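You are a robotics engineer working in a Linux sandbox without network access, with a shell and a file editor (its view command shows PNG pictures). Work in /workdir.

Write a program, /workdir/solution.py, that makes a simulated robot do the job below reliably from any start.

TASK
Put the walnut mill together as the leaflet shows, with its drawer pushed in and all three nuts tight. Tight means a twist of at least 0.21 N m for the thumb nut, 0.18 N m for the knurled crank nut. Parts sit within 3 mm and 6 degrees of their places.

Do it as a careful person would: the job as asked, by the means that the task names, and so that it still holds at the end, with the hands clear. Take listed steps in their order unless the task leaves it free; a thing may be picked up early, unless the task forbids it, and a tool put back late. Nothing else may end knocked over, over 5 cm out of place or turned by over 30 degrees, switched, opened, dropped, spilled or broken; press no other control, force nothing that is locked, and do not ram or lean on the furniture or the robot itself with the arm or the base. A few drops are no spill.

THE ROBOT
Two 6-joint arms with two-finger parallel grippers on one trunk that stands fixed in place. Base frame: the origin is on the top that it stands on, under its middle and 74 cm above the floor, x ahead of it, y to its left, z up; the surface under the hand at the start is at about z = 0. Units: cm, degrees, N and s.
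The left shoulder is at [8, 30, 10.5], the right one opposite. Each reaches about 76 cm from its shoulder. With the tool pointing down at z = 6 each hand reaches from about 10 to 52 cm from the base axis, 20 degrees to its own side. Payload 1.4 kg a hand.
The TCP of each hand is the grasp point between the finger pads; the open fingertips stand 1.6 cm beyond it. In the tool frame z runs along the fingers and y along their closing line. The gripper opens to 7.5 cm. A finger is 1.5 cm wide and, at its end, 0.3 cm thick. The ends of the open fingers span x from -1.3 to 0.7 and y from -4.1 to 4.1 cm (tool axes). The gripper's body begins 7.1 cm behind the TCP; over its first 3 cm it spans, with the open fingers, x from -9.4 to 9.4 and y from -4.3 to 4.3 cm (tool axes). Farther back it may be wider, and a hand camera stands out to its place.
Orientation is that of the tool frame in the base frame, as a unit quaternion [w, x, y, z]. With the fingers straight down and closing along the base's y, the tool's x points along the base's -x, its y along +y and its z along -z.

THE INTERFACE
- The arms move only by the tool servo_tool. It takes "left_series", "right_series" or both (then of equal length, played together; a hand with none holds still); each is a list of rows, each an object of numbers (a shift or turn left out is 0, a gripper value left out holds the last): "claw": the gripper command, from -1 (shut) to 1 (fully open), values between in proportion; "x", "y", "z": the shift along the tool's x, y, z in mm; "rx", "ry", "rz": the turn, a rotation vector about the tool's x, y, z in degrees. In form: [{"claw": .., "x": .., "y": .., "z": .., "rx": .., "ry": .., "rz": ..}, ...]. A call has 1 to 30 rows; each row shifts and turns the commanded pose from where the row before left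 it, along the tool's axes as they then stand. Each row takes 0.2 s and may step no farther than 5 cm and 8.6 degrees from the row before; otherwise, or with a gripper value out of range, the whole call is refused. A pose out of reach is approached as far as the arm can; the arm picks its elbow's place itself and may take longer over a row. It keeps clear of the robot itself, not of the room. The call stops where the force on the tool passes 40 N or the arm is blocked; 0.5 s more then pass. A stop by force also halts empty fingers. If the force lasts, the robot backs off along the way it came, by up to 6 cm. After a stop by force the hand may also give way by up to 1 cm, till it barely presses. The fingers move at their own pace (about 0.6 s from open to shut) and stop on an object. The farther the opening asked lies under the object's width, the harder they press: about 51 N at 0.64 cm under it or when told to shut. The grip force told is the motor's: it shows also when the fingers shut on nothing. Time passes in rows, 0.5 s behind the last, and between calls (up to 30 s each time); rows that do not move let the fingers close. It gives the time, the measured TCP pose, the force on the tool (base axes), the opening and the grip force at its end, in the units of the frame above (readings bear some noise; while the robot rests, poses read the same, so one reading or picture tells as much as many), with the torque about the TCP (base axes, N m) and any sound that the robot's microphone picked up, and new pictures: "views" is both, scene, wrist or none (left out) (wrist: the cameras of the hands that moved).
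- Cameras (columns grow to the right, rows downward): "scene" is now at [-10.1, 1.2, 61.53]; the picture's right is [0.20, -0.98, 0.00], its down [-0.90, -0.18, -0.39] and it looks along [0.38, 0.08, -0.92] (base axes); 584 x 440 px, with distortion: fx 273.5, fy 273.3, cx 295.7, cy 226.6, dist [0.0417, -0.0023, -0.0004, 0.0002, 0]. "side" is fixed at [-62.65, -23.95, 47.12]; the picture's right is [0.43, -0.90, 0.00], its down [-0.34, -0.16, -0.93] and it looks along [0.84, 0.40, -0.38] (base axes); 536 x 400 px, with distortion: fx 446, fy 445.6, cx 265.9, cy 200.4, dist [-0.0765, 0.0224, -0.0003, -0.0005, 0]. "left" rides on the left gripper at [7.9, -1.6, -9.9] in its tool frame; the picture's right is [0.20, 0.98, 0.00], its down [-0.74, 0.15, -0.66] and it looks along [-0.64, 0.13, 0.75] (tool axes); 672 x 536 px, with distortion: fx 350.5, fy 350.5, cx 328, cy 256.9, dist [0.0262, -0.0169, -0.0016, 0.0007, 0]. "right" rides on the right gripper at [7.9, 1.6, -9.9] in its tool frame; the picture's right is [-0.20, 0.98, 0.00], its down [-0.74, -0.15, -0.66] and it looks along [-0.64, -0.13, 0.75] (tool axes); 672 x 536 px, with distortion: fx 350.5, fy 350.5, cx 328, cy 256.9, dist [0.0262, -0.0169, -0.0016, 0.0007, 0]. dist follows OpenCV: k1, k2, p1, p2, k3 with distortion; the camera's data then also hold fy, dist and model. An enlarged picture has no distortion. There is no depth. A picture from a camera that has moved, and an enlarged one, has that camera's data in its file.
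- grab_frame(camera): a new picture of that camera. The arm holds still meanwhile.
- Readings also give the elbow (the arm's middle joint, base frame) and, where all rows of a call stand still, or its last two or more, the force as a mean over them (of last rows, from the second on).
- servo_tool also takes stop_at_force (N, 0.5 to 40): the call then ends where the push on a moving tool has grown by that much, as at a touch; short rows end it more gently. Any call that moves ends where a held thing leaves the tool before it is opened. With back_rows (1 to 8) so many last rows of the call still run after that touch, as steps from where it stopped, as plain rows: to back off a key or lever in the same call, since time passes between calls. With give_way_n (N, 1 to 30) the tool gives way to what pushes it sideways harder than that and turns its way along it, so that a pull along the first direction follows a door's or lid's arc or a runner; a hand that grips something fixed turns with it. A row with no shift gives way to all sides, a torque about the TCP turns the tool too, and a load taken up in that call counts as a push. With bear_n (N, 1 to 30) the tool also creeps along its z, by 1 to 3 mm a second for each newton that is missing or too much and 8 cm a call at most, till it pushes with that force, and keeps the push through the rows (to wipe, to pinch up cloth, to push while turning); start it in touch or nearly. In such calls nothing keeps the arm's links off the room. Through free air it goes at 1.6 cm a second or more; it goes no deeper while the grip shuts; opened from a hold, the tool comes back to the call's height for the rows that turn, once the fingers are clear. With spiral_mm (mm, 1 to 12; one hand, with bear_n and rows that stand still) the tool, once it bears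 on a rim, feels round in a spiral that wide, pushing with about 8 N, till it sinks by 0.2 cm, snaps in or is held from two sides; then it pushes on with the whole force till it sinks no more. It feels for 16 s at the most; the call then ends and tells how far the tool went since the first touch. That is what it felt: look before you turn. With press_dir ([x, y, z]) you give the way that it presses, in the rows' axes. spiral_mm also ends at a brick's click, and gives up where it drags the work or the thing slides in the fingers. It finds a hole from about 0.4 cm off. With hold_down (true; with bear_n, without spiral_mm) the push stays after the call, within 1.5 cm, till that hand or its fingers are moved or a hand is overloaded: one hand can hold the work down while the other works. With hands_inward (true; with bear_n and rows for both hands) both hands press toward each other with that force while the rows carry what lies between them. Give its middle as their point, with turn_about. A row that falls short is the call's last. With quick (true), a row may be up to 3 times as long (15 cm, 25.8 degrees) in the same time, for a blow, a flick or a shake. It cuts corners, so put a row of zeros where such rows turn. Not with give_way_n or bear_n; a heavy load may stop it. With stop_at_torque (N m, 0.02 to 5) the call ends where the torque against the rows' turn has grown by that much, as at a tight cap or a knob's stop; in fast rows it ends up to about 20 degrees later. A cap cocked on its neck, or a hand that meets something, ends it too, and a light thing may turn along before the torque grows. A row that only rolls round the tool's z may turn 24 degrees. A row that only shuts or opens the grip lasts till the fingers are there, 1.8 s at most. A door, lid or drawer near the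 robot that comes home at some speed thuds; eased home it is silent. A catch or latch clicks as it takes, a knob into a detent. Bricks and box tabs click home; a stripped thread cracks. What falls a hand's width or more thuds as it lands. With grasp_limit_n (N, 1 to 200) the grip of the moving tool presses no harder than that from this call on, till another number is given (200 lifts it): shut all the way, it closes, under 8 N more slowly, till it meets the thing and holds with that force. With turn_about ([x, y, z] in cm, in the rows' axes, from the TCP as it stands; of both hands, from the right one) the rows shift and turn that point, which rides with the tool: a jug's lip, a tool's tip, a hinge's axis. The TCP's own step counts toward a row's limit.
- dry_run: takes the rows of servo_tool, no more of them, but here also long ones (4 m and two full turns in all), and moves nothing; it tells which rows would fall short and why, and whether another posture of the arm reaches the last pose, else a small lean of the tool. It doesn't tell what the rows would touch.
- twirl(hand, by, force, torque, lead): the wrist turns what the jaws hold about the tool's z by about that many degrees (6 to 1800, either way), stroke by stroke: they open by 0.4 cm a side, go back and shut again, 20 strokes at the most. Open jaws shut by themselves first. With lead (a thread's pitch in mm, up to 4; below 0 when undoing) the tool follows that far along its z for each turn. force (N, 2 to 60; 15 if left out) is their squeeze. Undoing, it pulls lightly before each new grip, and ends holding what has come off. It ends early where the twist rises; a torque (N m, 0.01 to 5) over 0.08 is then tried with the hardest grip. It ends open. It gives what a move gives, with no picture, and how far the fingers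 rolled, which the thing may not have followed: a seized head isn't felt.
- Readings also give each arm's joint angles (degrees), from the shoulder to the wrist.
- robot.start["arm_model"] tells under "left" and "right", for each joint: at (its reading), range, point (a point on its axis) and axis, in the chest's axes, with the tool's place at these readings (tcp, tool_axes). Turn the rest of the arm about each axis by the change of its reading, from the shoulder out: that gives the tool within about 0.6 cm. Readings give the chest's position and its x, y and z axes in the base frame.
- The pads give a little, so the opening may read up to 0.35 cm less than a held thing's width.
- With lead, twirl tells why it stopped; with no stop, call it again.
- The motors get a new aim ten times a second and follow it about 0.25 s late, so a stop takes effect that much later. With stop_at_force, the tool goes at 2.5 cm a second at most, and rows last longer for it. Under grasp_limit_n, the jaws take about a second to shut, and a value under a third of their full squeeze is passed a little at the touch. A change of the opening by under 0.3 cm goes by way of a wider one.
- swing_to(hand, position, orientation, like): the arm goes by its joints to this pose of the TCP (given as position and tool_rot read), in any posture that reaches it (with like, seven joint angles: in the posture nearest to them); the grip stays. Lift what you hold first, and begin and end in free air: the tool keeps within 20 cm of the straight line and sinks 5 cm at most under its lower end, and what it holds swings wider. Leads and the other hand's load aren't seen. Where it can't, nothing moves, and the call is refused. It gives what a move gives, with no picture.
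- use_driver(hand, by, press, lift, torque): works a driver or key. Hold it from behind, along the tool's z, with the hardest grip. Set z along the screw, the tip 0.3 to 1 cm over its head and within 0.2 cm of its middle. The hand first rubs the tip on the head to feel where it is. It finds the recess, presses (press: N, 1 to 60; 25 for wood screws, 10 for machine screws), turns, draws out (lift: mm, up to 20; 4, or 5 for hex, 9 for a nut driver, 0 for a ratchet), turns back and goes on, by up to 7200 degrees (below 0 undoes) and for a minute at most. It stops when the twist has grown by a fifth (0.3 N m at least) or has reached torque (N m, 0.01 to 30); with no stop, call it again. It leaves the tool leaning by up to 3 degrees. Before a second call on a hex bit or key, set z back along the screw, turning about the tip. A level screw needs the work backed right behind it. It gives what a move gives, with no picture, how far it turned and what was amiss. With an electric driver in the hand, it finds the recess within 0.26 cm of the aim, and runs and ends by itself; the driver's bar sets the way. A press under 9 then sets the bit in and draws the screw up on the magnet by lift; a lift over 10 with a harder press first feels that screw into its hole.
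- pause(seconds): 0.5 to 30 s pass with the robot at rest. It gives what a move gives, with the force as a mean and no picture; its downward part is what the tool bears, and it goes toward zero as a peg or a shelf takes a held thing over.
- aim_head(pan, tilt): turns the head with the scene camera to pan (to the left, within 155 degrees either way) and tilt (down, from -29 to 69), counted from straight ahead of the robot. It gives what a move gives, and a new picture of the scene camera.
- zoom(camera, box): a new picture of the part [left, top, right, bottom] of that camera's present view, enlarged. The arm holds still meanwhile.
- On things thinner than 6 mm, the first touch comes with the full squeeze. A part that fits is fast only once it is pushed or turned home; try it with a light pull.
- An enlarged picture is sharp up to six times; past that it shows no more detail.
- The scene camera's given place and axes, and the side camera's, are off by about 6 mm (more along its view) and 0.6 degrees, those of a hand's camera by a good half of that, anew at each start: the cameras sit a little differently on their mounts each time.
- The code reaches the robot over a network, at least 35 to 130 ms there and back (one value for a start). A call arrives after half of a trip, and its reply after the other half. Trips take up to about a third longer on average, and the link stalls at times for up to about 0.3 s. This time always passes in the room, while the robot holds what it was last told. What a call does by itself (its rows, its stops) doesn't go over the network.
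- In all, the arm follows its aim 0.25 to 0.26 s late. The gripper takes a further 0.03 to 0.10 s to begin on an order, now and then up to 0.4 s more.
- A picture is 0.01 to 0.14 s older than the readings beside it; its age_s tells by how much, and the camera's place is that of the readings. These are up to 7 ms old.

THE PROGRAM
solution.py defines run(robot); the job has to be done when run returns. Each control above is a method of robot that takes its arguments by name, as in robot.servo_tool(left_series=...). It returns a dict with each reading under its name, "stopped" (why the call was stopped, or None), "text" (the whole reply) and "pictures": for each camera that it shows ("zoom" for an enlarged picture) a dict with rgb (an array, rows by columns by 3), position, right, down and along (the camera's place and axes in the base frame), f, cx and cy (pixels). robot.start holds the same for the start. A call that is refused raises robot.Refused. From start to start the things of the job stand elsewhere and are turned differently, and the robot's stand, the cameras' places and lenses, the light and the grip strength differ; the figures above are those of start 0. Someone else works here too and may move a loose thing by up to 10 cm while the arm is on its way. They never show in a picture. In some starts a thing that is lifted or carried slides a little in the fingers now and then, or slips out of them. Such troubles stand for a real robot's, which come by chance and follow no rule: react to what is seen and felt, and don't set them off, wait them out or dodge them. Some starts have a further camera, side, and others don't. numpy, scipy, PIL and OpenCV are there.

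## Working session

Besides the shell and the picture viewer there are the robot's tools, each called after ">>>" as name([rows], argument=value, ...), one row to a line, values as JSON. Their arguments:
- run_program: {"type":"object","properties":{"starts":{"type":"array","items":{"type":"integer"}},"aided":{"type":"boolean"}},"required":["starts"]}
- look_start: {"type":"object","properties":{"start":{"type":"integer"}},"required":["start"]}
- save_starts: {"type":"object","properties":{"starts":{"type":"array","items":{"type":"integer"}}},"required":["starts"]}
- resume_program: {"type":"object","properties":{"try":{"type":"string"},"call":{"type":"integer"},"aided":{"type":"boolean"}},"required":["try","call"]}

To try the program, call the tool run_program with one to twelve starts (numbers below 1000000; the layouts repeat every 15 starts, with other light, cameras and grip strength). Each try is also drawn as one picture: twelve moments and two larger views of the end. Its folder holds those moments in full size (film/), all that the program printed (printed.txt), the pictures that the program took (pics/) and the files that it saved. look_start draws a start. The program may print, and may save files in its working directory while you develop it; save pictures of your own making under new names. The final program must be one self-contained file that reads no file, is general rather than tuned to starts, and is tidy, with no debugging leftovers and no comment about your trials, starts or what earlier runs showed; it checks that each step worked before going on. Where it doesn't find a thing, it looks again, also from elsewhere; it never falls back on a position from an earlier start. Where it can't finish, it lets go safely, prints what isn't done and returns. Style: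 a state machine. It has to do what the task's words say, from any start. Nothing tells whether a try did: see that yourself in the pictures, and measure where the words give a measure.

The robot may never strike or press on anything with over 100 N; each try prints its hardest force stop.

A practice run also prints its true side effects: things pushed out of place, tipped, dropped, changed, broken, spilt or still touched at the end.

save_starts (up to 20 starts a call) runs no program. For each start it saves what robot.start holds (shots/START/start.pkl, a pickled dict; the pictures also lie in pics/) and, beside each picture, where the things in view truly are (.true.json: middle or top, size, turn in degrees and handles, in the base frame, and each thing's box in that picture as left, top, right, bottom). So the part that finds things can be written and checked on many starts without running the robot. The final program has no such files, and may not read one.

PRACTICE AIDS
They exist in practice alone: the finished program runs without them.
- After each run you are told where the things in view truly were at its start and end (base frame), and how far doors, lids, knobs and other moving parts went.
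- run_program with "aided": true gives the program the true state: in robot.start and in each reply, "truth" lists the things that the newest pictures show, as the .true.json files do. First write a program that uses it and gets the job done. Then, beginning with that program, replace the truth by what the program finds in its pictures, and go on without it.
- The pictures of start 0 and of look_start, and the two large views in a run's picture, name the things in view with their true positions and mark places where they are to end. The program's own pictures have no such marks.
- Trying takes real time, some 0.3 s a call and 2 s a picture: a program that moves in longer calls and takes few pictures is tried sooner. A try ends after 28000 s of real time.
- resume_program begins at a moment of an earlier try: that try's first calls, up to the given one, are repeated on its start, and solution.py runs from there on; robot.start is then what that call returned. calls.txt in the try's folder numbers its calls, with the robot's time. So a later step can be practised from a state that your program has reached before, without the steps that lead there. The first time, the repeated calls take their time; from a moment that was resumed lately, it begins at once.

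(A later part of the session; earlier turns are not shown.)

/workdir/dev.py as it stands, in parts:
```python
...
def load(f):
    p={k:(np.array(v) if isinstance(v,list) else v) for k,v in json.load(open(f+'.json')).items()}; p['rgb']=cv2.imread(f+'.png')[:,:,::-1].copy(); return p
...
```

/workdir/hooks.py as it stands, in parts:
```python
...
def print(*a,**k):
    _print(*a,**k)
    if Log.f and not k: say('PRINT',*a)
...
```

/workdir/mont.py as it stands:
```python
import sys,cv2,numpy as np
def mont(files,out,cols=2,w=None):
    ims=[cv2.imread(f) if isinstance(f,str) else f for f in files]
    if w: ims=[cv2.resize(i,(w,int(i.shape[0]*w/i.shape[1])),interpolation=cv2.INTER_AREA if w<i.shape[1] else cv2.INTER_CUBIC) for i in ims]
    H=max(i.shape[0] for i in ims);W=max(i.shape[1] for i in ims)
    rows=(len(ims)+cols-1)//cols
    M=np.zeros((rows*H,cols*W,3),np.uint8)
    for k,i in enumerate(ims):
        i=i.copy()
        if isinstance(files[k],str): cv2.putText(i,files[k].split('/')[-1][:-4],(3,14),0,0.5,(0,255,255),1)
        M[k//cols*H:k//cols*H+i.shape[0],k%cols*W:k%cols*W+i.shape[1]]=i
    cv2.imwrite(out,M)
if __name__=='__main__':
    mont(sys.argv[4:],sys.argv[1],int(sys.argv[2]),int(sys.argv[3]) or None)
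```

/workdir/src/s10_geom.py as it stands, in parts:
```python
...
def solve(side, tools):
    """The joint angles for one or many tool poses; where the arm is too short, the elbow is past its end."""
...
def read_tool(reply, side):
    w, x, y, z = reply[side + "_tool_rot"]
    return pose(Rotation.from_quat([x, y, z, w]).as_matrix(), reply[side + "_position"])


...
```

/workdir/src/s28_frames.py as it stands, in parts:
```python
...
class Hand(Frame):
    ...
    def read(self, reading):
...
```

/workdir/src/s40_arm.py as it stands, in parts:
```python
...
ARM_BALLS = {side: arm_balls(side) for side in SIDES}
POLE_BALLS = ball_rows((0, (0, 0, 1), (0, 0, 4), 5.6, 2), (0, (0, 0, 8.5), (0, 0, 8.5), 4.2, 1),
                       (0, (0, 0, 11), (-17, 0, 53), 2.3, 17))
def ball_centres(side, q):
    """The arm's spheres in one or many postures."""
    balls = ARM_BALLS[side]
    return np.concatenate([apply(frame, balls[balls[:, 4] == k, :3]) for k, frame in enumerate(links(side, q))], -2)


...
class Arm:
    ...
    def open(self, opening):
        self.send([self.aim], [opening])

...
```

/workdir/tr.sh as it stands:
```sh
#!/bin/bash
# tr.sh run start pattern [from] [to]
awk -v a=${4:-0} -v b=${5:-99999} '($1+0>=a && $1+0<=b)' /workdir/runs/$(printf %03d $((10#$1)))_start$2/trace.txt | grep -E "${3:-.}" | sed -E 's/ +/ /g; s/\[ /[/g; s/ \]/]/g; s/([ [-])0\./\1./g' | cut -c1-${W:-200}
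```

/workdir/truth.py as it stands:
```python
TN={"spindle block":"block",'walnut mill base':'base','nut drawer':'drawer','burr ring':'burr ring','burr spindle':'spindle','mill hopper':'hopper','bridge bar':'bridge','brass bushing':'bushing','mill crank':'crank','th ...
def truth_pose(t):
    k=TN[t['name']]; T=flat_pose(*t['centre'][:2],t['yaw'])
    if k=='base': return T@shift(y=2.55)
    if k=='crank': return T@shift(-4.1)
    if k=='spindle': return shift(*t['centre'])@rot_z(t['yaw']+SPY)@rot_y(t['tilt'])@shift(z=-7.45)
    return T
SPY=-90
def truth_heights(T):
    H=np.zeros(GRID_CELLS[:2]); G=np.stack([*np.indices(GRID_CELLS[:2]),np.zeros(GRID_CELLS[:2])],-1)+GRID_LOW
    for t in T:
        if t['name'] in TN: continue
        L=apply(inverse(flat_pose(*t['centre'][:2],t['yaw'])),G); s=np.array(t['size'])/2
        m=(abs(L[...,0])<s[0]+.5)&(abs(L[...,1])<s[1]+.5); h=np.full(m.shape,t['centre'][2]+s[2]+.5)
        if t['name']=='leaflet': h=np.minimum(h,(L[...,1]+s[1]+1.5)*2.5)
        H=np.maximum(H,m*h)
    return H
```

```bash
cd /workdir; W=170 ./tr.sh 17 3 . 262 302; echo; W=170 ./tr.sh 17 3 . 194 197; W=170 ./tr.sh 17 11 . 330 346; echo;  W=150 ./tr.sh 17 7 'press|!!|LOOK' 560 631
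```

```text
262 shut<grasp l 2 pad [14.96 -14.23 .95] lag [-.03 -.03 .03] w 2.9 F [.1 -2.9 1.9] Tz -.02 
263 move<fetch l 6 pad [14.84 -13.82 4.93] lag [-.16 .38 -1.04] w 2.9 F [.4 -5.8 .4] Tz -.02 off [-20.43 -15.63 -11.98] rot [1.51 .12 38.14]
265 LOOK True 1 bridge=0.93 base=0.85 .9/1.0 dhand [-.02 .03 .04] dlocal [-.07 -.06 -.06 -1.05 .03 -.56] true-est [.15 .16 -.09] tilt 2/0.9
265 STATE insert bridge t=502 cpu=48 
266 move<travel l 18 pad [34.34 .53 24.79] lag [-.13 .06 -.19] w 2.9 F [1.4 -1.5 .] Tz .03 off [-.1 .03 7.8] rot [-.12 .74 .22]
267 move<travel r 18 pad [27.83 -15.91 26.39] lag [.22 -.02 .18] w 7.5 F [.3 -1. .4] Tz -.03 
268 LOOK True 1 base=0.74 .7 dhand [.23 -.3 -.19] dlocal [. . . . . -.16] true-est [-.04 -.05 -.03] tilt 0/0.0
271 LOOK True 4 bridge=0.00 .0/0.0/0.0 dhand [.01 -.03 -.] dlocal [-.05 -.01 .04 .77 -.25 -.09] true-est [-.02 -.03 -.14] tilt 0/1.7
272 move<line_up l 4 pad [34.49 .49 23.25] lag [.05 .12 -.12] w 2.9 F [3. -3.4 2.5] Tz .04 off [.03 .09 6.31] rot [-.15 .81 -.1]
275 LOOK True 4 bridge=0.00 .0/0.0/0.0 dhand [.09 .06 .03] dlocal [-.04 .01 .01 1.21 .11 .14] true-est [.08 -.01 -.25] tilt 1/0.9
276 move<line_up l 3 pad [34.52 .34 22.86] lag [.03 . .06] w 2.9 F [1.3 -1. -.4] Tz .02 off [.04 -.02 5.91] rot [.26 -.3 -.02]
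279 LOOK True 4 bridge=0.00 .0/0.0/0.0 dhand [-.04 -.02 .] dlocal [. . . .51 -.03 -.05] true-est [.07 .02 -.21] tilt 1/1.0
280 press<pass_gate l 7 pad [34.49 .34 21.86] lag [-. -.01 -.04] w 2.9 F [.3 -1.3 -1.4] Tz .02 off [-. -.04 4.9] rot [.18 -.25 .07]
281 move<line_up l 3 pad [34.49 .28 21.12] lag [-. -.07 -.08] w 2.9 F [1.1 -2.1 1.3] Tz -.02 off [.01 -.1 4.17] rot [.34 -.19 -.05]
284 LOOK True 1 bridge=0.86 base=0.79 .9/0.8/0.9 dhand [-.06 -.04 .] dlocal [-. -. .01 .21 .07 .07] true-est [.02 -. -.18] tilt 0/0.4
285 press<pass_gate l 6 pad [34.52 .34 20.29] lag [.02 -. .01] w 2.9 F [1.5 -1.7 .5] Tz .01 off [.02 -.04 3.34] rot [-.25 -.01 .16]
286 move<line_up l 1 pad [34.48 .49 20.21] lag [-.01 .12 .12] w 2.9 F [1.1 -1.8 .3] Tz .0 off [-.02 .1 3.26] rot [-.28 .01 .24]
289 LOOK True 1 bridge=0.85 base=0.77 .8/0.8/0.9 dhand [-.03 -.06 -.02] dlocal [-.01 -. .01 .08 .05 .] true-est [.02 .02 -.15] tilt 0/0.1
290 move<settle l 1 pad [34.41 .35 20.13] lag [-.08 -.03 .11] w 2.9 F [-1.3 1. -3.8] Tz .0 off [-.08 -.02 3.19] rot [-.17 -.07 .02]
291 move<settle l 1 pad [34.52 .35 20.14] lag [.05 -.01 .13] w 2.9 F [.4 .2 .8] Tz .07 off [.03 -.02 3.19] rot [-.32 -.1 -.01]
292 move<settle l 1 pad [34.44 .29 20.14] lag [-.06 -.08 .13] w 2.9 F [5.4 -4.3 3.8] Tz -.09 off [-.04 -.07 3.19] rot [-.1 -.36 -.31]
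293 move<settle l 1 pad [34.56 .38 19.96] lag [.07 .03 -.06] w 2.9 F [3.1 -4.3 3.] Tz .09 off [.07 .02 3.02] rot [-.18 .1 -.26]
294 move<settle l 1 pad [34.51 .35 19.94] lag [. -.02 -.04] w 2.9 F [-.7 -.4 -.8] Tz -.01 off [.02 -.01 3.01] rot [-.02 .05 .03]
295 press<pass_gate l 5 pad [34.56 .33 19.02] lag [.06 -.05 -.17] w 2.9 F [1.1 -1.2 -.6] Tz .02 off [.05 -.05 2.1] rot [.09 .44 .28]
296 press<insert l 12 pad [34.5 .31 17.59] lag [.02 -.04 1.27] w 2.9 F [2.1 -1.5 6.8] Tz -.03 off [.02 -.08 .6] rot [-1.09 -.72 .03]
297 press<insert l 9 pad [34.49 .31 17.55] lag [.02 -.02 2.04] w 2.9 F [-.3 .5 8.4] Tz -.01 off [.02 -.09 .51] rot [-1.82 -1.41 .04]
298 relax<let_go l 4 pad [34.53 .32 17.74] lag [.04 .01 .19] w 5.61 F [-1.7 .8 -2.2] Tz -.01 
299 move<let_go l 7 pad [33.6 1.56 23.76] lag [.15 -.16 .3] w 5.61 F [-1.6 1.6 -3.1] Tz .01 
302 LOOK True 1 bridge=0.76 base=0.74 .8/0.6/0.9 dhand [.07 . .06] dlocal [-.05 .09 .27 .84 2.43 .37] true-est [.08 -.04 -.18] tilt 0/0.8
302 PRINT insert: the bridge does not sit right
302 STATE recover bridge t=583 cpu=54 
302 STATE survey bridge t=583 cpu=54 

194 LOOK True 1 spindle=0.76 base=0.73 .8/0.7/0.7 dhand [.03 -.01 .03] dlocal [-.06 -. .06 .01 .33 .09] true-est [-.09 .04 -.09] tilt 0/0.3
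194 STATE choose spindle t=366 cpu=38 
194 STATE advance spindle t=366 cpu=38 
194 STATE choose hopper t=366 cpu=38 
194 STATE fetch hopper t=366 cpu=38 hopper left cost 2.8 final True w .3 pad [-1.42 -3.9 4.95] q [-8. 51. 55. 39. 29. 34.] -> [-60. 1. 103. 38. -26. -29.]
195 move<travel r 16 pad [30.72 -38.83 31.47] lag [.15 .13 -.32] w 7.5 F [1.6 -2.1 1.8] Tz .07 
196 move<travel l 21 pad [62.35 16.73 12.82] lag [.53 -.52 2.43] w 2.95 F [-3.6 -.3 -2.1] Tz .04 
197 move<travel l 3 pad [62.35 16.72 12.83] lag [.53 -.53 2.44] w 2.95 F [-3.8 . -1.3] Tz .05 
197 PRINT fetch: the left arm was stopped on its way
197 STATE recover hopper t=377 cpu=38 
197 STATE survey hopper t=377 cpu=38 
330 LOOK True 1 bushing=0.84 .8/0.8 dhand [.01 .03 .01] dlocal [. . . . . .] true-est [-.01 -.26 .05] tilt 0/0.0
331 move<reach l 3 pad [32.49 37.84 1.91] lag [.07 -.02 -.07] w 5.23 F [-.2 -.9 .2] Tz .02 
332 move<settle l 1 pad [32.48 37.8 1.88] lag [.05 -.06 -.08] w 5.23 F [2.8 -.5 .1] Tz .05 
333 move<settle l 1 pad [32.49 37.77 1.91] lag [.06 -.08 -.05] w 5.23 F [3.6 .6 -2.2] Tz -.07 
334 move<settle l 1 pad [32.4 37.96 2.08] lag [-.02 .11 .11] w 5.23 F [3.9 -1.1 -2.] Tz .08 
335 move<settle l 1 pad [32.38 37.94 2.02] lag [-.03 .05 .03] w 5.23 F [1.3 -.6 .6] Tz .04 
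336 move<settle l 1 pad [32.4 37.78 2.] lag [-.01 -.09 .01] w 5.23 F [1. 1. 1.5] Tz -.02 
337 shut<grasp l 2 pad [32.36 37.77 1.95] lag [-.04 -.02 -.04] w 2.46 F [2.2 .6 .9] Tz .0 
338 !! stopped in row 6 (left hand): the held thing left the tool; the commanded pose is now the measured one
338 move<fetch l 6 pad [32.2 37.8 6.55] lag [. . .] w .0 F [-.2 -.2 -.4] Tz .01 off [10.95 48.99 -11.4] rot [.38 .29 123.82]
340 LOOK False 4 bushing=0.26 .4/0.2 dhand [.04 .07 .06] dlocal [-. -. . -. . .] true-est [.92 .04 -4.4] tilt 90/0.4
340 PRINT fetch: the bushing is not in the hand
340 STATE recover bushing t=742 cpu=70 
340 STATE unload bushing t=742 cpu=70 
341 relax<unload l 4 pad [32.22 37.85 6.61] lag [-.01 -.01 .01] w .0 F [-.4 1.2 .2] Tz -.02 off [10.97 49.04 -11.34] rot [.37 .3 123.8]
344 LOOK False 4 bushing=0.27 .4/0.1/0.3 dhand [.01 .01 .01] dlocal [-. -. . -. . .] true-est [.92 .05 -4.42] tilt 90/0.4
345 relax<let_go l 4 pad [32.24 37.85 6.59] lag [.01 -. -.02] w 1.99 F [-.9 .5 -.4] Tz .01 
346 move<let_go l 7 pad [30.97 36.49 12.02] lag [-.02 .03 -.26] w 1.99 F [.1 .8 -1.2] Tz -.03 
346 STATE recover bushing t=751 cpu=71 
346 STATE survey bushing t=751 cpu=71 

561 press<turn_nut l 16 pad [36.01 8.49 18.66] lag [-.03 -.01 .09] w 2.85 F [-.1 .4 1.4] Tz .02 
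565 press<turn_nut l 16 pad [36.05 8.62 18.69] lag [.01 .12 .16] w 2.82 F [-4.7 2. 1.] Tz .06 
569 press<turn_nut l 16 pad [36.09 8.49 18.51] lag [.04 -.01 .02] w 2.85 F [-5. .5 -.4] Tz .03 
573 press<turn_nut l 16 pad [36.04 8.51 18.7] lag [-. .01 .25] w 2.82 F [-.8 1. 1.4] Tz .03 
577 press<turn_nut l 16 pad [36.08 8.47 18.54] lag [.03 -.03 .14] w 2.82 F [-5.5 1.8 .5] Tz .07 
581 press<turn_nut l 16 pad [36.09 8.68 18.47] lag [.04 .18 .1] w 2.85 F [1.3 -.8 1.5] Tz .04 
585 press<turn_nut l 16 pad [36.07 8.49 18.46] lag [.03 -.01 .13] w 2.82 F [-4.4 .1 -.5] Tz .08 
589 press<turn_nut l 16 pad [36.09 8.53 18.43] lag [.04 .03 .14] w 2.82 F [-3.8 . 1.6] Tz .12 
593 press<turn_nut l 16 pad [36.1 8.59 18.27] lag [.05 .09 .02] w 2.85 F [-6.4 1.5 .3] Tz .08 
597 press<turn_nut l 16 pad [36.06 8.41 18.44] lag [.01 -.09 .23] w 2.82 F [-6.2 1.3 -.1] Tz .06 
601 press<turn_nut l 16 pad [36.08 8.63 18.2] lag [.04 .12 .02] w 2.85 F [-5.6 1.6 .2] Tz .04 
605 press<turn_nut l 16 pad [36.05 8.49 18.33] lag [.01 -.01 .2] w 2.82 F [-5.5 1.6 -.7] Tz .07 
609 press<turn_nut l 16 pad [36.08 8.45 18.03] lag [.04 -.05 -.05] w 2.85 F [-4.5 . .7] Tz .13 
613 !! stopped in row 7 (left hand): the torque grew by the amount asked; the commanded pose is now the measured one
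613 press<turn_nut l 16 pad [36.09 8.54 18.18] lag [. . .] w 2.85 F [-.1 .2 .4] Tz -.1 
617 press<tighten l 2 pad [36.16 8.62 18.39] lag [.1 .12 .15] w 2.88 F [-1. -2.3 4.1] Tz .22 
618 press<tighten l 2 pad [36.13 8.58 18.4] lag [.08 .08 .16] w 2.88 F [1.1 -3.4 3.8] Tz .29 
619 press<tighten l 2 pad [36.08 8.51 18.39] lag [.03 .01 .15] w 2.88 F [3.3 -6.7 6.] Tz .35 
620 press<tighten l 2 pad [36.17 8.59 18.37] lag [.11 .1 .14] w 2.88 F [-1.2 -2.8 3.1] Tz .34 
621 press<tighten l 2 pad [36.14 8.57 18.38] lag [.08 .07 .14] w 2.88 F [.8 -6. 3.4] Tz .47 
622 press<tighten l 2 pad [36.15 8.54 18.35] lag [.09 .05 .11] w 2.88 F [-.6 -1.5 2.9] Tz .3 
623 press<tighten l 2 pad [36.14 8.54 18.34] lag [.08 .04 .11] w 2.88 F [-.4 -2.6 3.3] Tz .31 
624 press<tighten l 2 pad [36.14 8.54 18.33] lag [.09 .05 .09] w 2.88 F [-2.9 -.6 -.8] Tz .63 
631 LOOK True 1 thumb n=0.80 base=0.71 .9/0.7/0.7 dhand [.04 -.03 -.02] dlocal [-.06 -.07 .03 .49 -.12 -.] true-est [-.1 . -.03] tilt 0/0.5
```

```bash
cd /workdir; ls runs/017_start3/look/ | grep jpg | tr '\n' ' ' | cut -c300-600; ls runs/017_start0/look | grep jpg | tail -14 | tr '\n' ' '; python3 mont.py /tmp/m.jpg 1 0 runs/017_start3/look/0302.jpg runs/017_start11/look/0273.jpg runs/017_start11/look/0340.jpg
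```

```text
70.jpg 0176.jpg 0180.jpg 0185.jpg 0194.jpg 0203.jpg 0206.jpg 0213.jpg 0216.jpg 0220.jpg 0225.jpg 0229.jpg 0235.jpg 0239.jpg 0249.jpg 0253.jpg 0256.jpg 0265.jpg 0268.jpg 0271.jpg 0275.jpg 0279.jpg 0284.jpg 0289.jpg 0302.jpg 0309.jpg 0312.jpg 0319.jpg 0322.jpg 0325.jpg 0329.jpg 0333.jpg 0338.jpg 0343.j
0365.jpg 0370.jpg 0374.jpg 0378.jpg 0383.jpg 0387.jpg 0392.jpg 0397.jpg 0401.jpg 0437.jpg 0470.jpg 0502.jpg 0530.jpg 0539.jpg 
```

View /tmp/m.jpg

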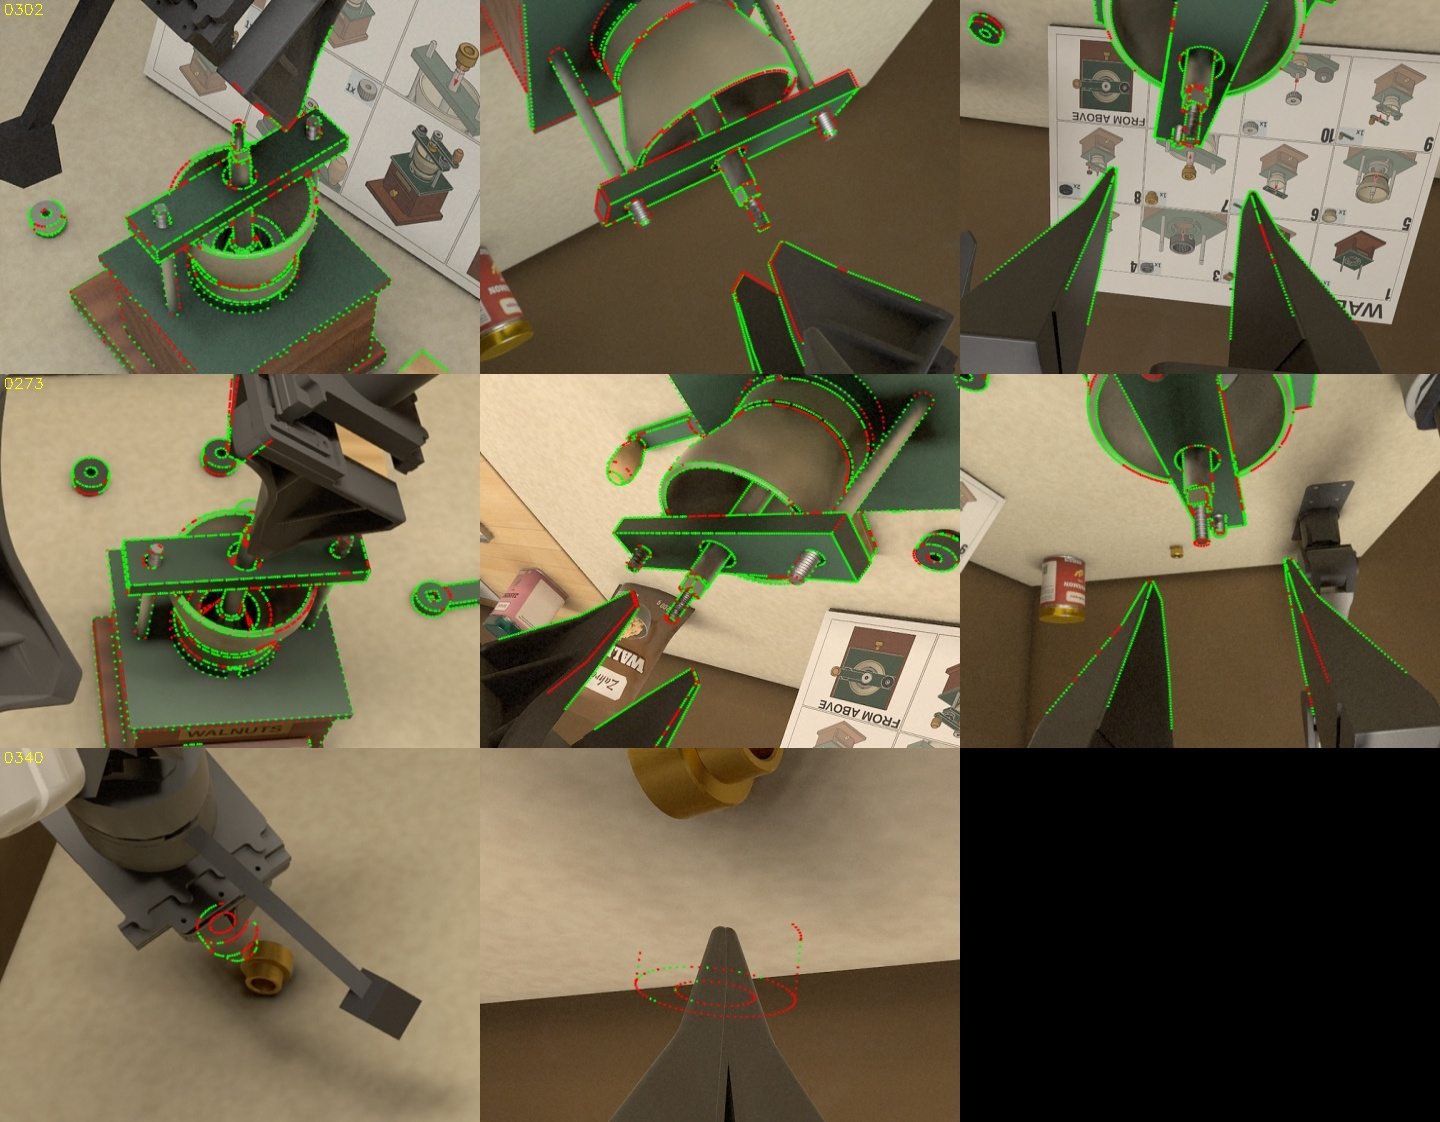

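```bash
cd /workdir; f(){ sed -E 's/F \[[^]]*\] Tz [-.0-9]+//; s/pad \[[^]]*\]//; s/ w [0-9.]+//'; }; W=190 ./tr.sh 17 7 'press<pass_gate l [4-9]|LOOK|press<insert' 140 292 | f | awk 'NR<14 || NR%2==0'; echo; W=190 ./tr.sh 17 0 'press<pass_gate r [4-9]|LOOK' 380 470 | f | head -22
```

```text
144 LOOK True 1 base=0.86 .9 dhand [.35 -.07 .28] dlocal [.01 -.01 . . . .06] true-est [-.18 -.01 -.03] tilt 0/0.0
147 LOOK True 4 spindle=0.69 .6/0.8/0.5 dhand [-.01 -. .] dlocal [.06 -. -.01 -.04 -.34 1.18] true-est [-.05 .14 -.32] tilt 1/0.9
151 LOOK True 4 spindle=0.76 .7/0.8/0.8 dhand [.12 .02 .29] dlocal [. -.05 -.37 -.27 -.59 1.52] true-est [-.09 -.02 -.14] tilt 1/1.1
152 press<pass_gate l 9  lag [.1 -.05 -.12]  off [.07 -.11 4.52] rot [-.3 .19 1.13]
156 LOOK True 1 spindle=0.73 base=0.80 .6/0.7/0.7 dhand [-. .03 .] dlocal [.08 -.02 -.02 -.08 -.36 .77] true-est [-.12 .03 -.18] tilt 0/0.2
160 LOOK True 1 spindle=0.73 base=0.82 .6/0.7/0.8 dhand [.05 -.02 -.] dlocal [.04 -. -. -.03 -.16 .33] true-est [-.12 .1 -.16] tilt 1/0.3
166 press<pass_gate l 6  lag [-.06 -.02 .34]  off [-.13 -.01 1.79] rot [.08 .06 2.35]
167 press<pass_gate l 5  lag [-.05 -.14 .59]  off [-.05 -.19 1.39] rot [-.18 -.3 2.38]
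171 LOOK True 4 spindle=0.66 .5/0.6/0.7 dhand [-.03 -.06 -.] dlocal [.05 -.01 -.19 -.05 -.27 -.07] true-est [-.1 .13 -.14] tilt 0/0.3
175 press<pass_gate l 6  lag [.08 .07 .53]  off [.15 -.06 1.18] rot [-.63 -.4 2.64]
176 press<pass_gate l 4  lag [-.01 .15 -.14]  off [-.01 .1 1.36] rot [-.28 . 2.72]
179 press<pass_gate l 6  lag [.09 . .64]  off [.14 -.09 1.29] rot [-.47 -.31 2.66]
180 press<pass_gate l 4  lag [.03 .04 -.2]  off [. .04 1.3] rot [-.03 .16 2.63]
186 press<pass_gate l 5  lag [.04 .09 .43]  off [.12 .02 1.08] rot [-.39 -.41 3.28]
188 press<pass_gate l 6  lag [.1 -.04 -.19]  off [.13 -.06 1.31] rot [-.12 -.07 3.42]
192 press<pass_gate l 4  lag [-.02 -.09 -.03]  off [-.02 -.12 1.47] rot [-.12 .05 1.95]
197 press<pass_gate l 4  lag [.02 -.03 -.14]  off [.01 -.03 1.36] rot [-.03 .07 2.77]
205 LOOK True 4 spindle=0.67 .4/0.6/0.8 dhand [-.02 -.06 .] dlocal [-.08 .01 -.01 .03 .41 .06] true-est [-.16 .13 .03] tilt 0/0.6
212 press<pass_gate l 4  lag [.13 -.03 -.29]  off [.15 -.03 1.21] rot [-.02 -.18 3.92]
218 press<pass_gate l 4  lag [-.09 -.02 -.08]  off [-.06 -.03 1.42] rot [-.07 -.26 1.56]
225 press<pass_gate l 5  lag [.07 -.15 .99]  off [.26 -.28 .99] rot [-.8 -.99 2.96]
232 press<pass_gate l 7  lag [-.01 .01 .54]  off [. .03 1.2] rot [-.04 -.09 2.71]
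239 press<pass_gate l 6  lag [.03 .05 .58]  off [-.03 .07 1.23] rot [-.14 -.1 3.4]
244 LOOK True 4 spindle=0.69 .4/0.7/0.8 dhand [.04 -.07 -.04] dlocal [-.22 .03 -.01 .16 1.08 .05] true-est [-.18 .1 .06] tilt 1/1.4
252 LOOK True 4 spindle=0.66 .3/0.7/0.7 dhand [.06 .05 -.02] dlocal [-.01 -. .01 -.02 .06 .02] true-est [-.13 .12 -.] tilt 0/0.3
259 press<pass_gate l 5  lag [.2 -.15 1.1]  off [.48 -.25 1.1] rot [-.86 -1.1 2.31]
263 press<pass_gate l 6  lag [.1 .04 .46]  off [.24 .07 1.12] rot [-.24 -.36 2.9]
270 press<pass_gate l 6  lag [-.01 -.02 .59]  off [.14 . 1.25] rot [-.25 -.41 4.]
277 press<pass_gate l 6  lag [-.09 -.03 .73]  off [-.12 -.12 1.38] rot [-.43 -.54 1.64]
284 press<pass_gate l 6  lag [-.02 -.04 .35]  off [-.06 -.01 1.] rot [.03 -.46 2.94]
286 press<insert l 4  lag [.05 .03 .53]  off [.12 . -.07] rot [-.13 -.4 2.97]

383 LOOK True 1 bridge=0.95 base=0.87 .9/0.9/0.9/0.9 dhand [.04 .03 -.09] dlocal [-.01 -. . .22 .02 -.08] true-est [-.05 -.02 -.03] tilt 1/1.1
387 LOOK True 1 bridge=0.92 base=0.88 .9/0.9/0.9 dhand [-.01 -. -.02] dlocal [-. . . .05 -.01 .] true-est [-.12 .04 -.1] tilt 0/0.2
388 press<pass_gate r 7  lag [-.07 .02 .01]  off [-.89 -.47 4.96] rot [.27 -.12 -.14]
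392 LOOK True 1 bridge=0.92 base=0.88 .9/0.9/0.9 dhand [-.09 .06 -.01] dlocal [-. . . .24 -.04 -.02] true-est [-.11 .02 -.02] tilt 0/0.5
393 press<pass_gate r 6  lag [.02 .07 .17]  off [-.71 -.37 3.52] rot [.24 .1 -.22]
397 LOOK True 1 bridge=0.91 base=0.86 .9/0.8/1.0 dhand [-.08 .08 .] dlocal [-. . -. -.01 .06 .01] true-est [-.06 -.05 -.09] tilt 0/0.3
401 LOOK True 1 bridge=0.93 base=0.88 .9/0.9/0.9 dhand [-.01 .02 .] dlocal [-. -. . .09 -.02 -.02] true-est [-.09 -.03 -.02] tilt 0/0.4
407 press<pass_gate r 7  lag [.21 .37 1.02]  off [.23 .41 3.24] rot [1.88 -1.01 .09]
408 press<pass_gate r 4  lag [.05 .04 .14]  off [.06 .04 3.24] rot [.55 -.26 -.02]
414 press<pass_gate r 7  lag [.19 .42 1.]  off [.21 .46 3.22] rot [1.7 -1.21 .03]
415 press<pass_gate r 4  lag [-.02 .02 .08]  off [-.01 .02 3.18] rot [.3 -.26 -.05]
421 press<pass_gate r 7  lag [.21 .4 1.01]  off [.24 .44 3.23] rot [1.75 -1.15 .64]
422 press<pass_gate r 4  lag [.03 . .07]  off [.04 . 3.17] rot [.3 -.09 .58]
428 press<pass_gate r 7  lag [.26 .38 .95]  off [.28 .42 3.16] rot [2.01 -1.28 -.5]
429 press<pass_gate r 4  lag [.01 .01 .05]  off [.02 .02 3.14] rot [.47 -.39 -.5]
432 press<pass_gate r 6  lag [.19 .41 .95]  off [.21 .45 3.17] rot [1.63 -.97 -.09]
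433 press<pass_gate r 4  lag [-.01 .01 .05]  off [-.01 .01 3.15] rot [.09 -.08 -.09]
437 LOOK True 1 bridge=0.92 base=0.89 .9/0.9/0.9 dhand [.02 .07 .1] dlocal [-. . .01 .06 .03 .03] true-est [-.07 .01 -.06] tilt 1/0.3
443 press<pass_gate r 7  lag [.23 .39 1.]  off [.25 .43 3.21] rot [1.66 -1. 1.06]
444 press<pass_gate r 4  lag [.06 .04 .08]  off [.06 .04 3.17] rot [.25 -.15 1.08]
450 press<pass_gate r 7  lag [.29 .42 .95]  off [.31 .46 3.16] rot [1.9 -1.21 -1.22]
451 press<pass_gate r 4  lag [.01 -.08 .06]  off [.01 -.08 3.15] rot [.19 -.22 -1.28]
```

```bash
cd /workdir; ls runs/017_start7/look/ | grep jpg | tr '\n' ' ' | cut -c150-400; python3 mont.py /tmp/m.jpg 1 0 runs/017_start3/look/0203.jpg runs/017_start0/look/0437.jpg $(ls runs/017_start7/look/02[0-3]*.jpg | head -1)
```

```text
jpg 0098.jpg 0102.jpg 0122.jpg 0127.jpg 0130.jpg 0139.jpg 0144.jpg 0147.jpg 0151.jpg 0156.jpg 0160.jpg 0171.jpg 0201.jpg 0205.jpg 0244.jpg 0248.jpg 0252.jpg 0292.jpg 0297.jpg 0300.jpg 0306.jpg 0309.jpg 0313.jpg 0318.jpg 0322.jpg 0328.jpg 0332.jpg 0345
```

View /tmp/m.jpg

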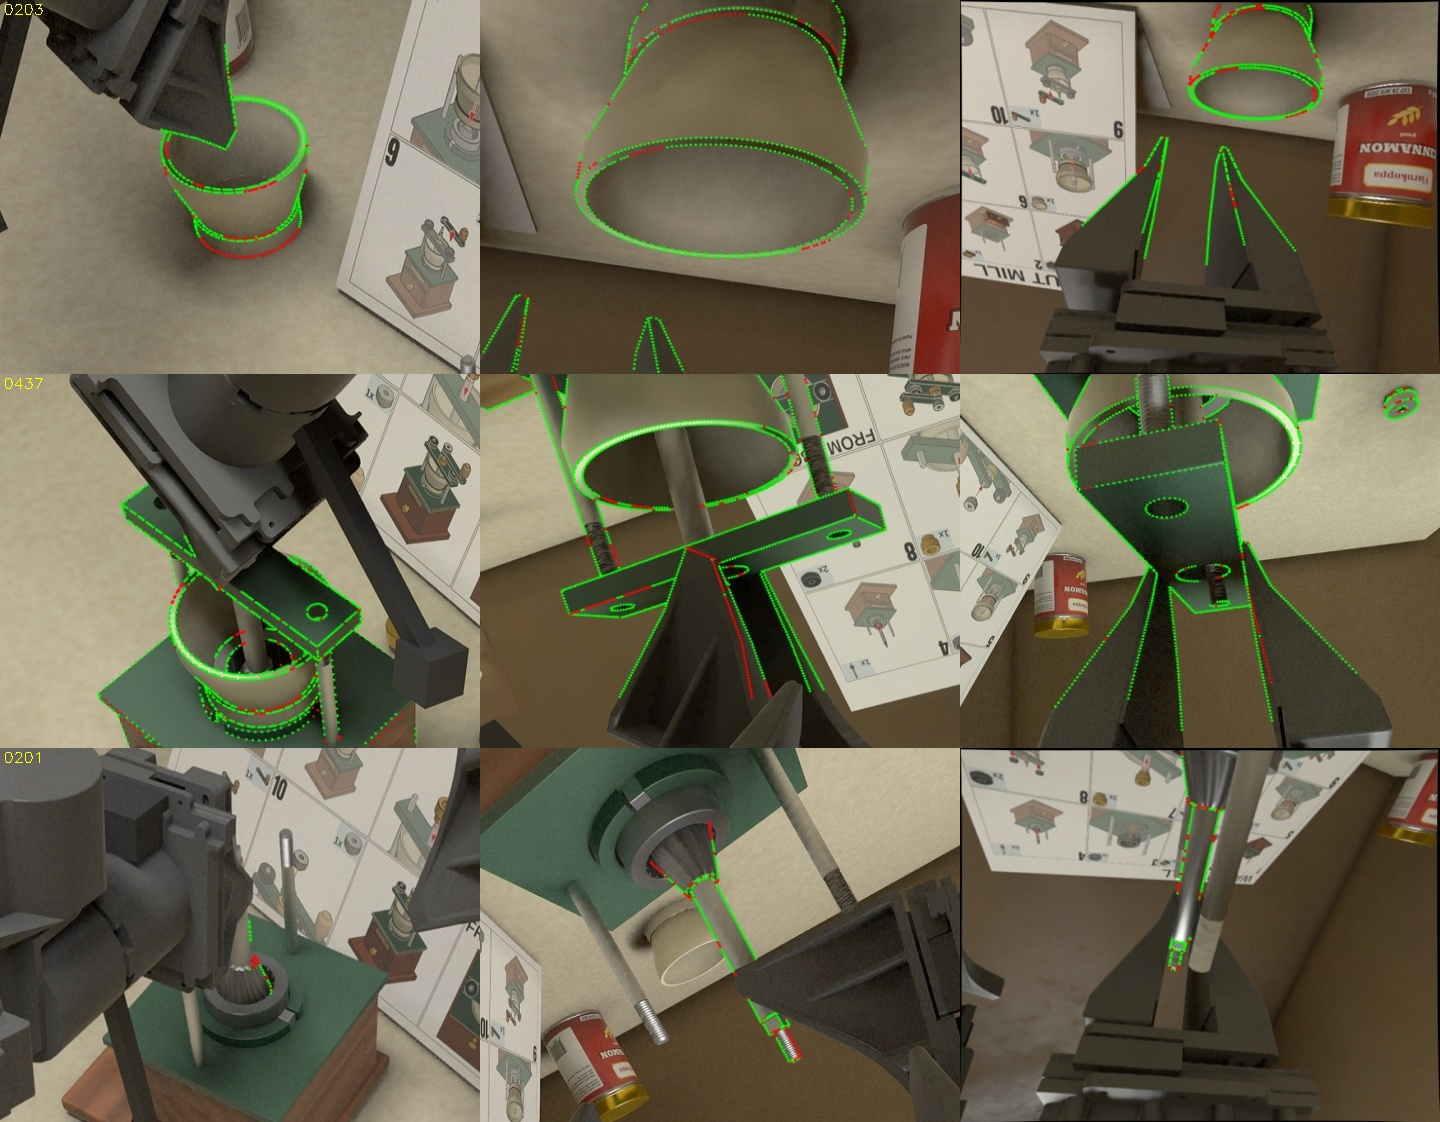

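```bash
cd /workdir; W=150 ./tr.sh 17 3 'let_go|<insert' 180 194; python3 - <<'E'
exec(open('/workdir/dev.py').read())
L=pickle.load(open('runs/017_start7/log.pkl','rb'))
for n,name,k,r in L:
    if n in (636,640,655):
        q=solve('left',read_tool(r,'left')); c=ball_centres('left',q); B=ARM_BALLS['left']
        d=cdist(c,POLE_BALLS[:,:3])-B[:,3:4]-POLE_BALLS[:,3]; i,j=np.unravel_index(d.argmin(),d.shape); print(n,q,d.min(),B[i],c[i],POLE_BALLS[j])
        q2=solve('right',read_tool(r,'right')); c2=ball_centres('right',q2); d=cdist(c,c2)-B[:,3:4]-B[:,3]; i,j=np.unravel_index(d.argmin(),d.shape); print('   other',d.min(),B[i],B[j])
print([r['text'] for n,name,k,r in L if n==640][0])
E
grep -E '^ *(528|631) ' runs/017_start7/calls.txt | cut -c1-100; cat keep/c5.py | head -40
```

```text
188 press<insert l 6 pad [32.89 2.38 16.96] lag [.01 -.02 .69] w 1.14 F [-1.7 1.4 3.] Tz .0 off [.08 -.08 .09] rot [-.26 -.41 .5]
189 relax<let_go l 4 pad [33.17 2.08 17.89] lag [.27 -.26 .96] w 3.85 F [.5 .1 .3] Tz .0 
190 move<let_go l 8 pad [31.08 4.85 23.54] lag [.22 -.27 1.08] w 3.85 F [.3 -.9 -1.7] Tz .02 
191 move<let_go l 3 pad [31.08 4.85 23.55] lag [.22 -.27 1.09] w 3.85 F [.3 -.3 -1.5] Tz .02 
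528 597.6 s zoom
631 858.6 s grab_frame
exec(open('/workdir/dev.py').read())
from scipy.optimize import minimize
from scipy.linalg import block_diag
D=pickle.load(open('keep/armerr.pkl','rb'))
def feats(s,q):
    L=links(s,q); T=L[-1]; J=np.kron(np.eye(2),T[:3,:3].T)@jacobian(s,q)
    Jw=jacobian(s,q); out={}
    M=twist_map(inverse(shift(*ROOT[s]))@T); out['stand_t']=M[:,:3]; out['stand_r']=M[:,3:]
    out['tool_t']=np.eye(6)[:,:3]; out['tool_r']=twist_map(shift(-8,0,10))[:,3:]
    out['off_a']=J[:,:3]; out['off_w']=J[:,3:]
    out['sin']=np.c_[J*np.sin(np.radians(q)),J*np.cos(np.radians(q))]
    out['sin3']=np.c_[J*np.sin(3*np.radians(q)),J*np.cos(3*np.radians(q))]
    out['sag']=J*Jw[2]/.35
    Ms=[twist_map(inverse(f)@T) for f in L[:5]]
    out['link_t']=np.hstack([m[:,:3] for m in Ms]); out['link_r']=np.hstack([m[:,3:] for m in Ms])
    return out,J
sets=[]
for s in SIDES:
    Q=np.mean([[q for q,T,C in D[n,s]] for n in (11,26,41,56)],0)
    EE=np.array([[twist_of(inverse(forward(s,q))@T) for q,T,C in D[n,s]] for n in (11,26,41,56)]); E=EE.mean(0)
    R=EE-E; R-=R.mean(1,keepdims=True); print(s,'scatter between starts',R.std((0,1)))
    C=np.mean([[C for q,T,C in D[n,s]] for n in (11,26,41,56)],0)
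    F=[feats(s,q) for q in Q]; K={k:(lambda H:H@H.T)(np.vstack([f[k] for f,J in F])) for k in F[0][0]}
    K['noise']=block_diag(*C)
    for j in range(6): K['play%d'%j]=block_diag(*[np.outer(J[:,j],J[:,j]) for f,J in F])
    sets.append((K,E.ravel(),Q))
names=list(sets[0][0])
def nll(x):
    t=0
    for K,y,Q in sets:
        A=sum(np.exp(2*v)*K[n] for n,v in zip(names,x)); t+=y@np.linalg.solve(A,y)+np.linalg.slogdet(A)[1]
    return t
r=minimize(nll,np.log(.3)*np.ones(len(names)),bounds=[(-6,2)]*len(names)); print({n:round(float(np.exp(v)),2) for n,v in zip(names,r.x)})
for K,y,Q in sets:
    A=sum(np.exp(2*v)*K[n] for n,v in zip(names,r.x)); res=[]
    for i in range(1,16):
        res.append(y[6*i:6*i+6]-A[6*i:6*i+6,:6*i]@np.linalg.solve(A[:6*i,:6*i],y[:6*i]))
    print(np.array(res)[:,:3].T, np.array(res)[5:].std(0))Traceback (most recent call last):
  File "<stdin>", line 5, in <module>
  File "/workdir/src/s10_geom.py", line 228, in read_tool
    w, x, y, z = reply[side + "_tool_rot"]
                 ~~~~~^^^^^^^^^^^^^^^^^^^^
KeyError: 'left_tool_rot'
```

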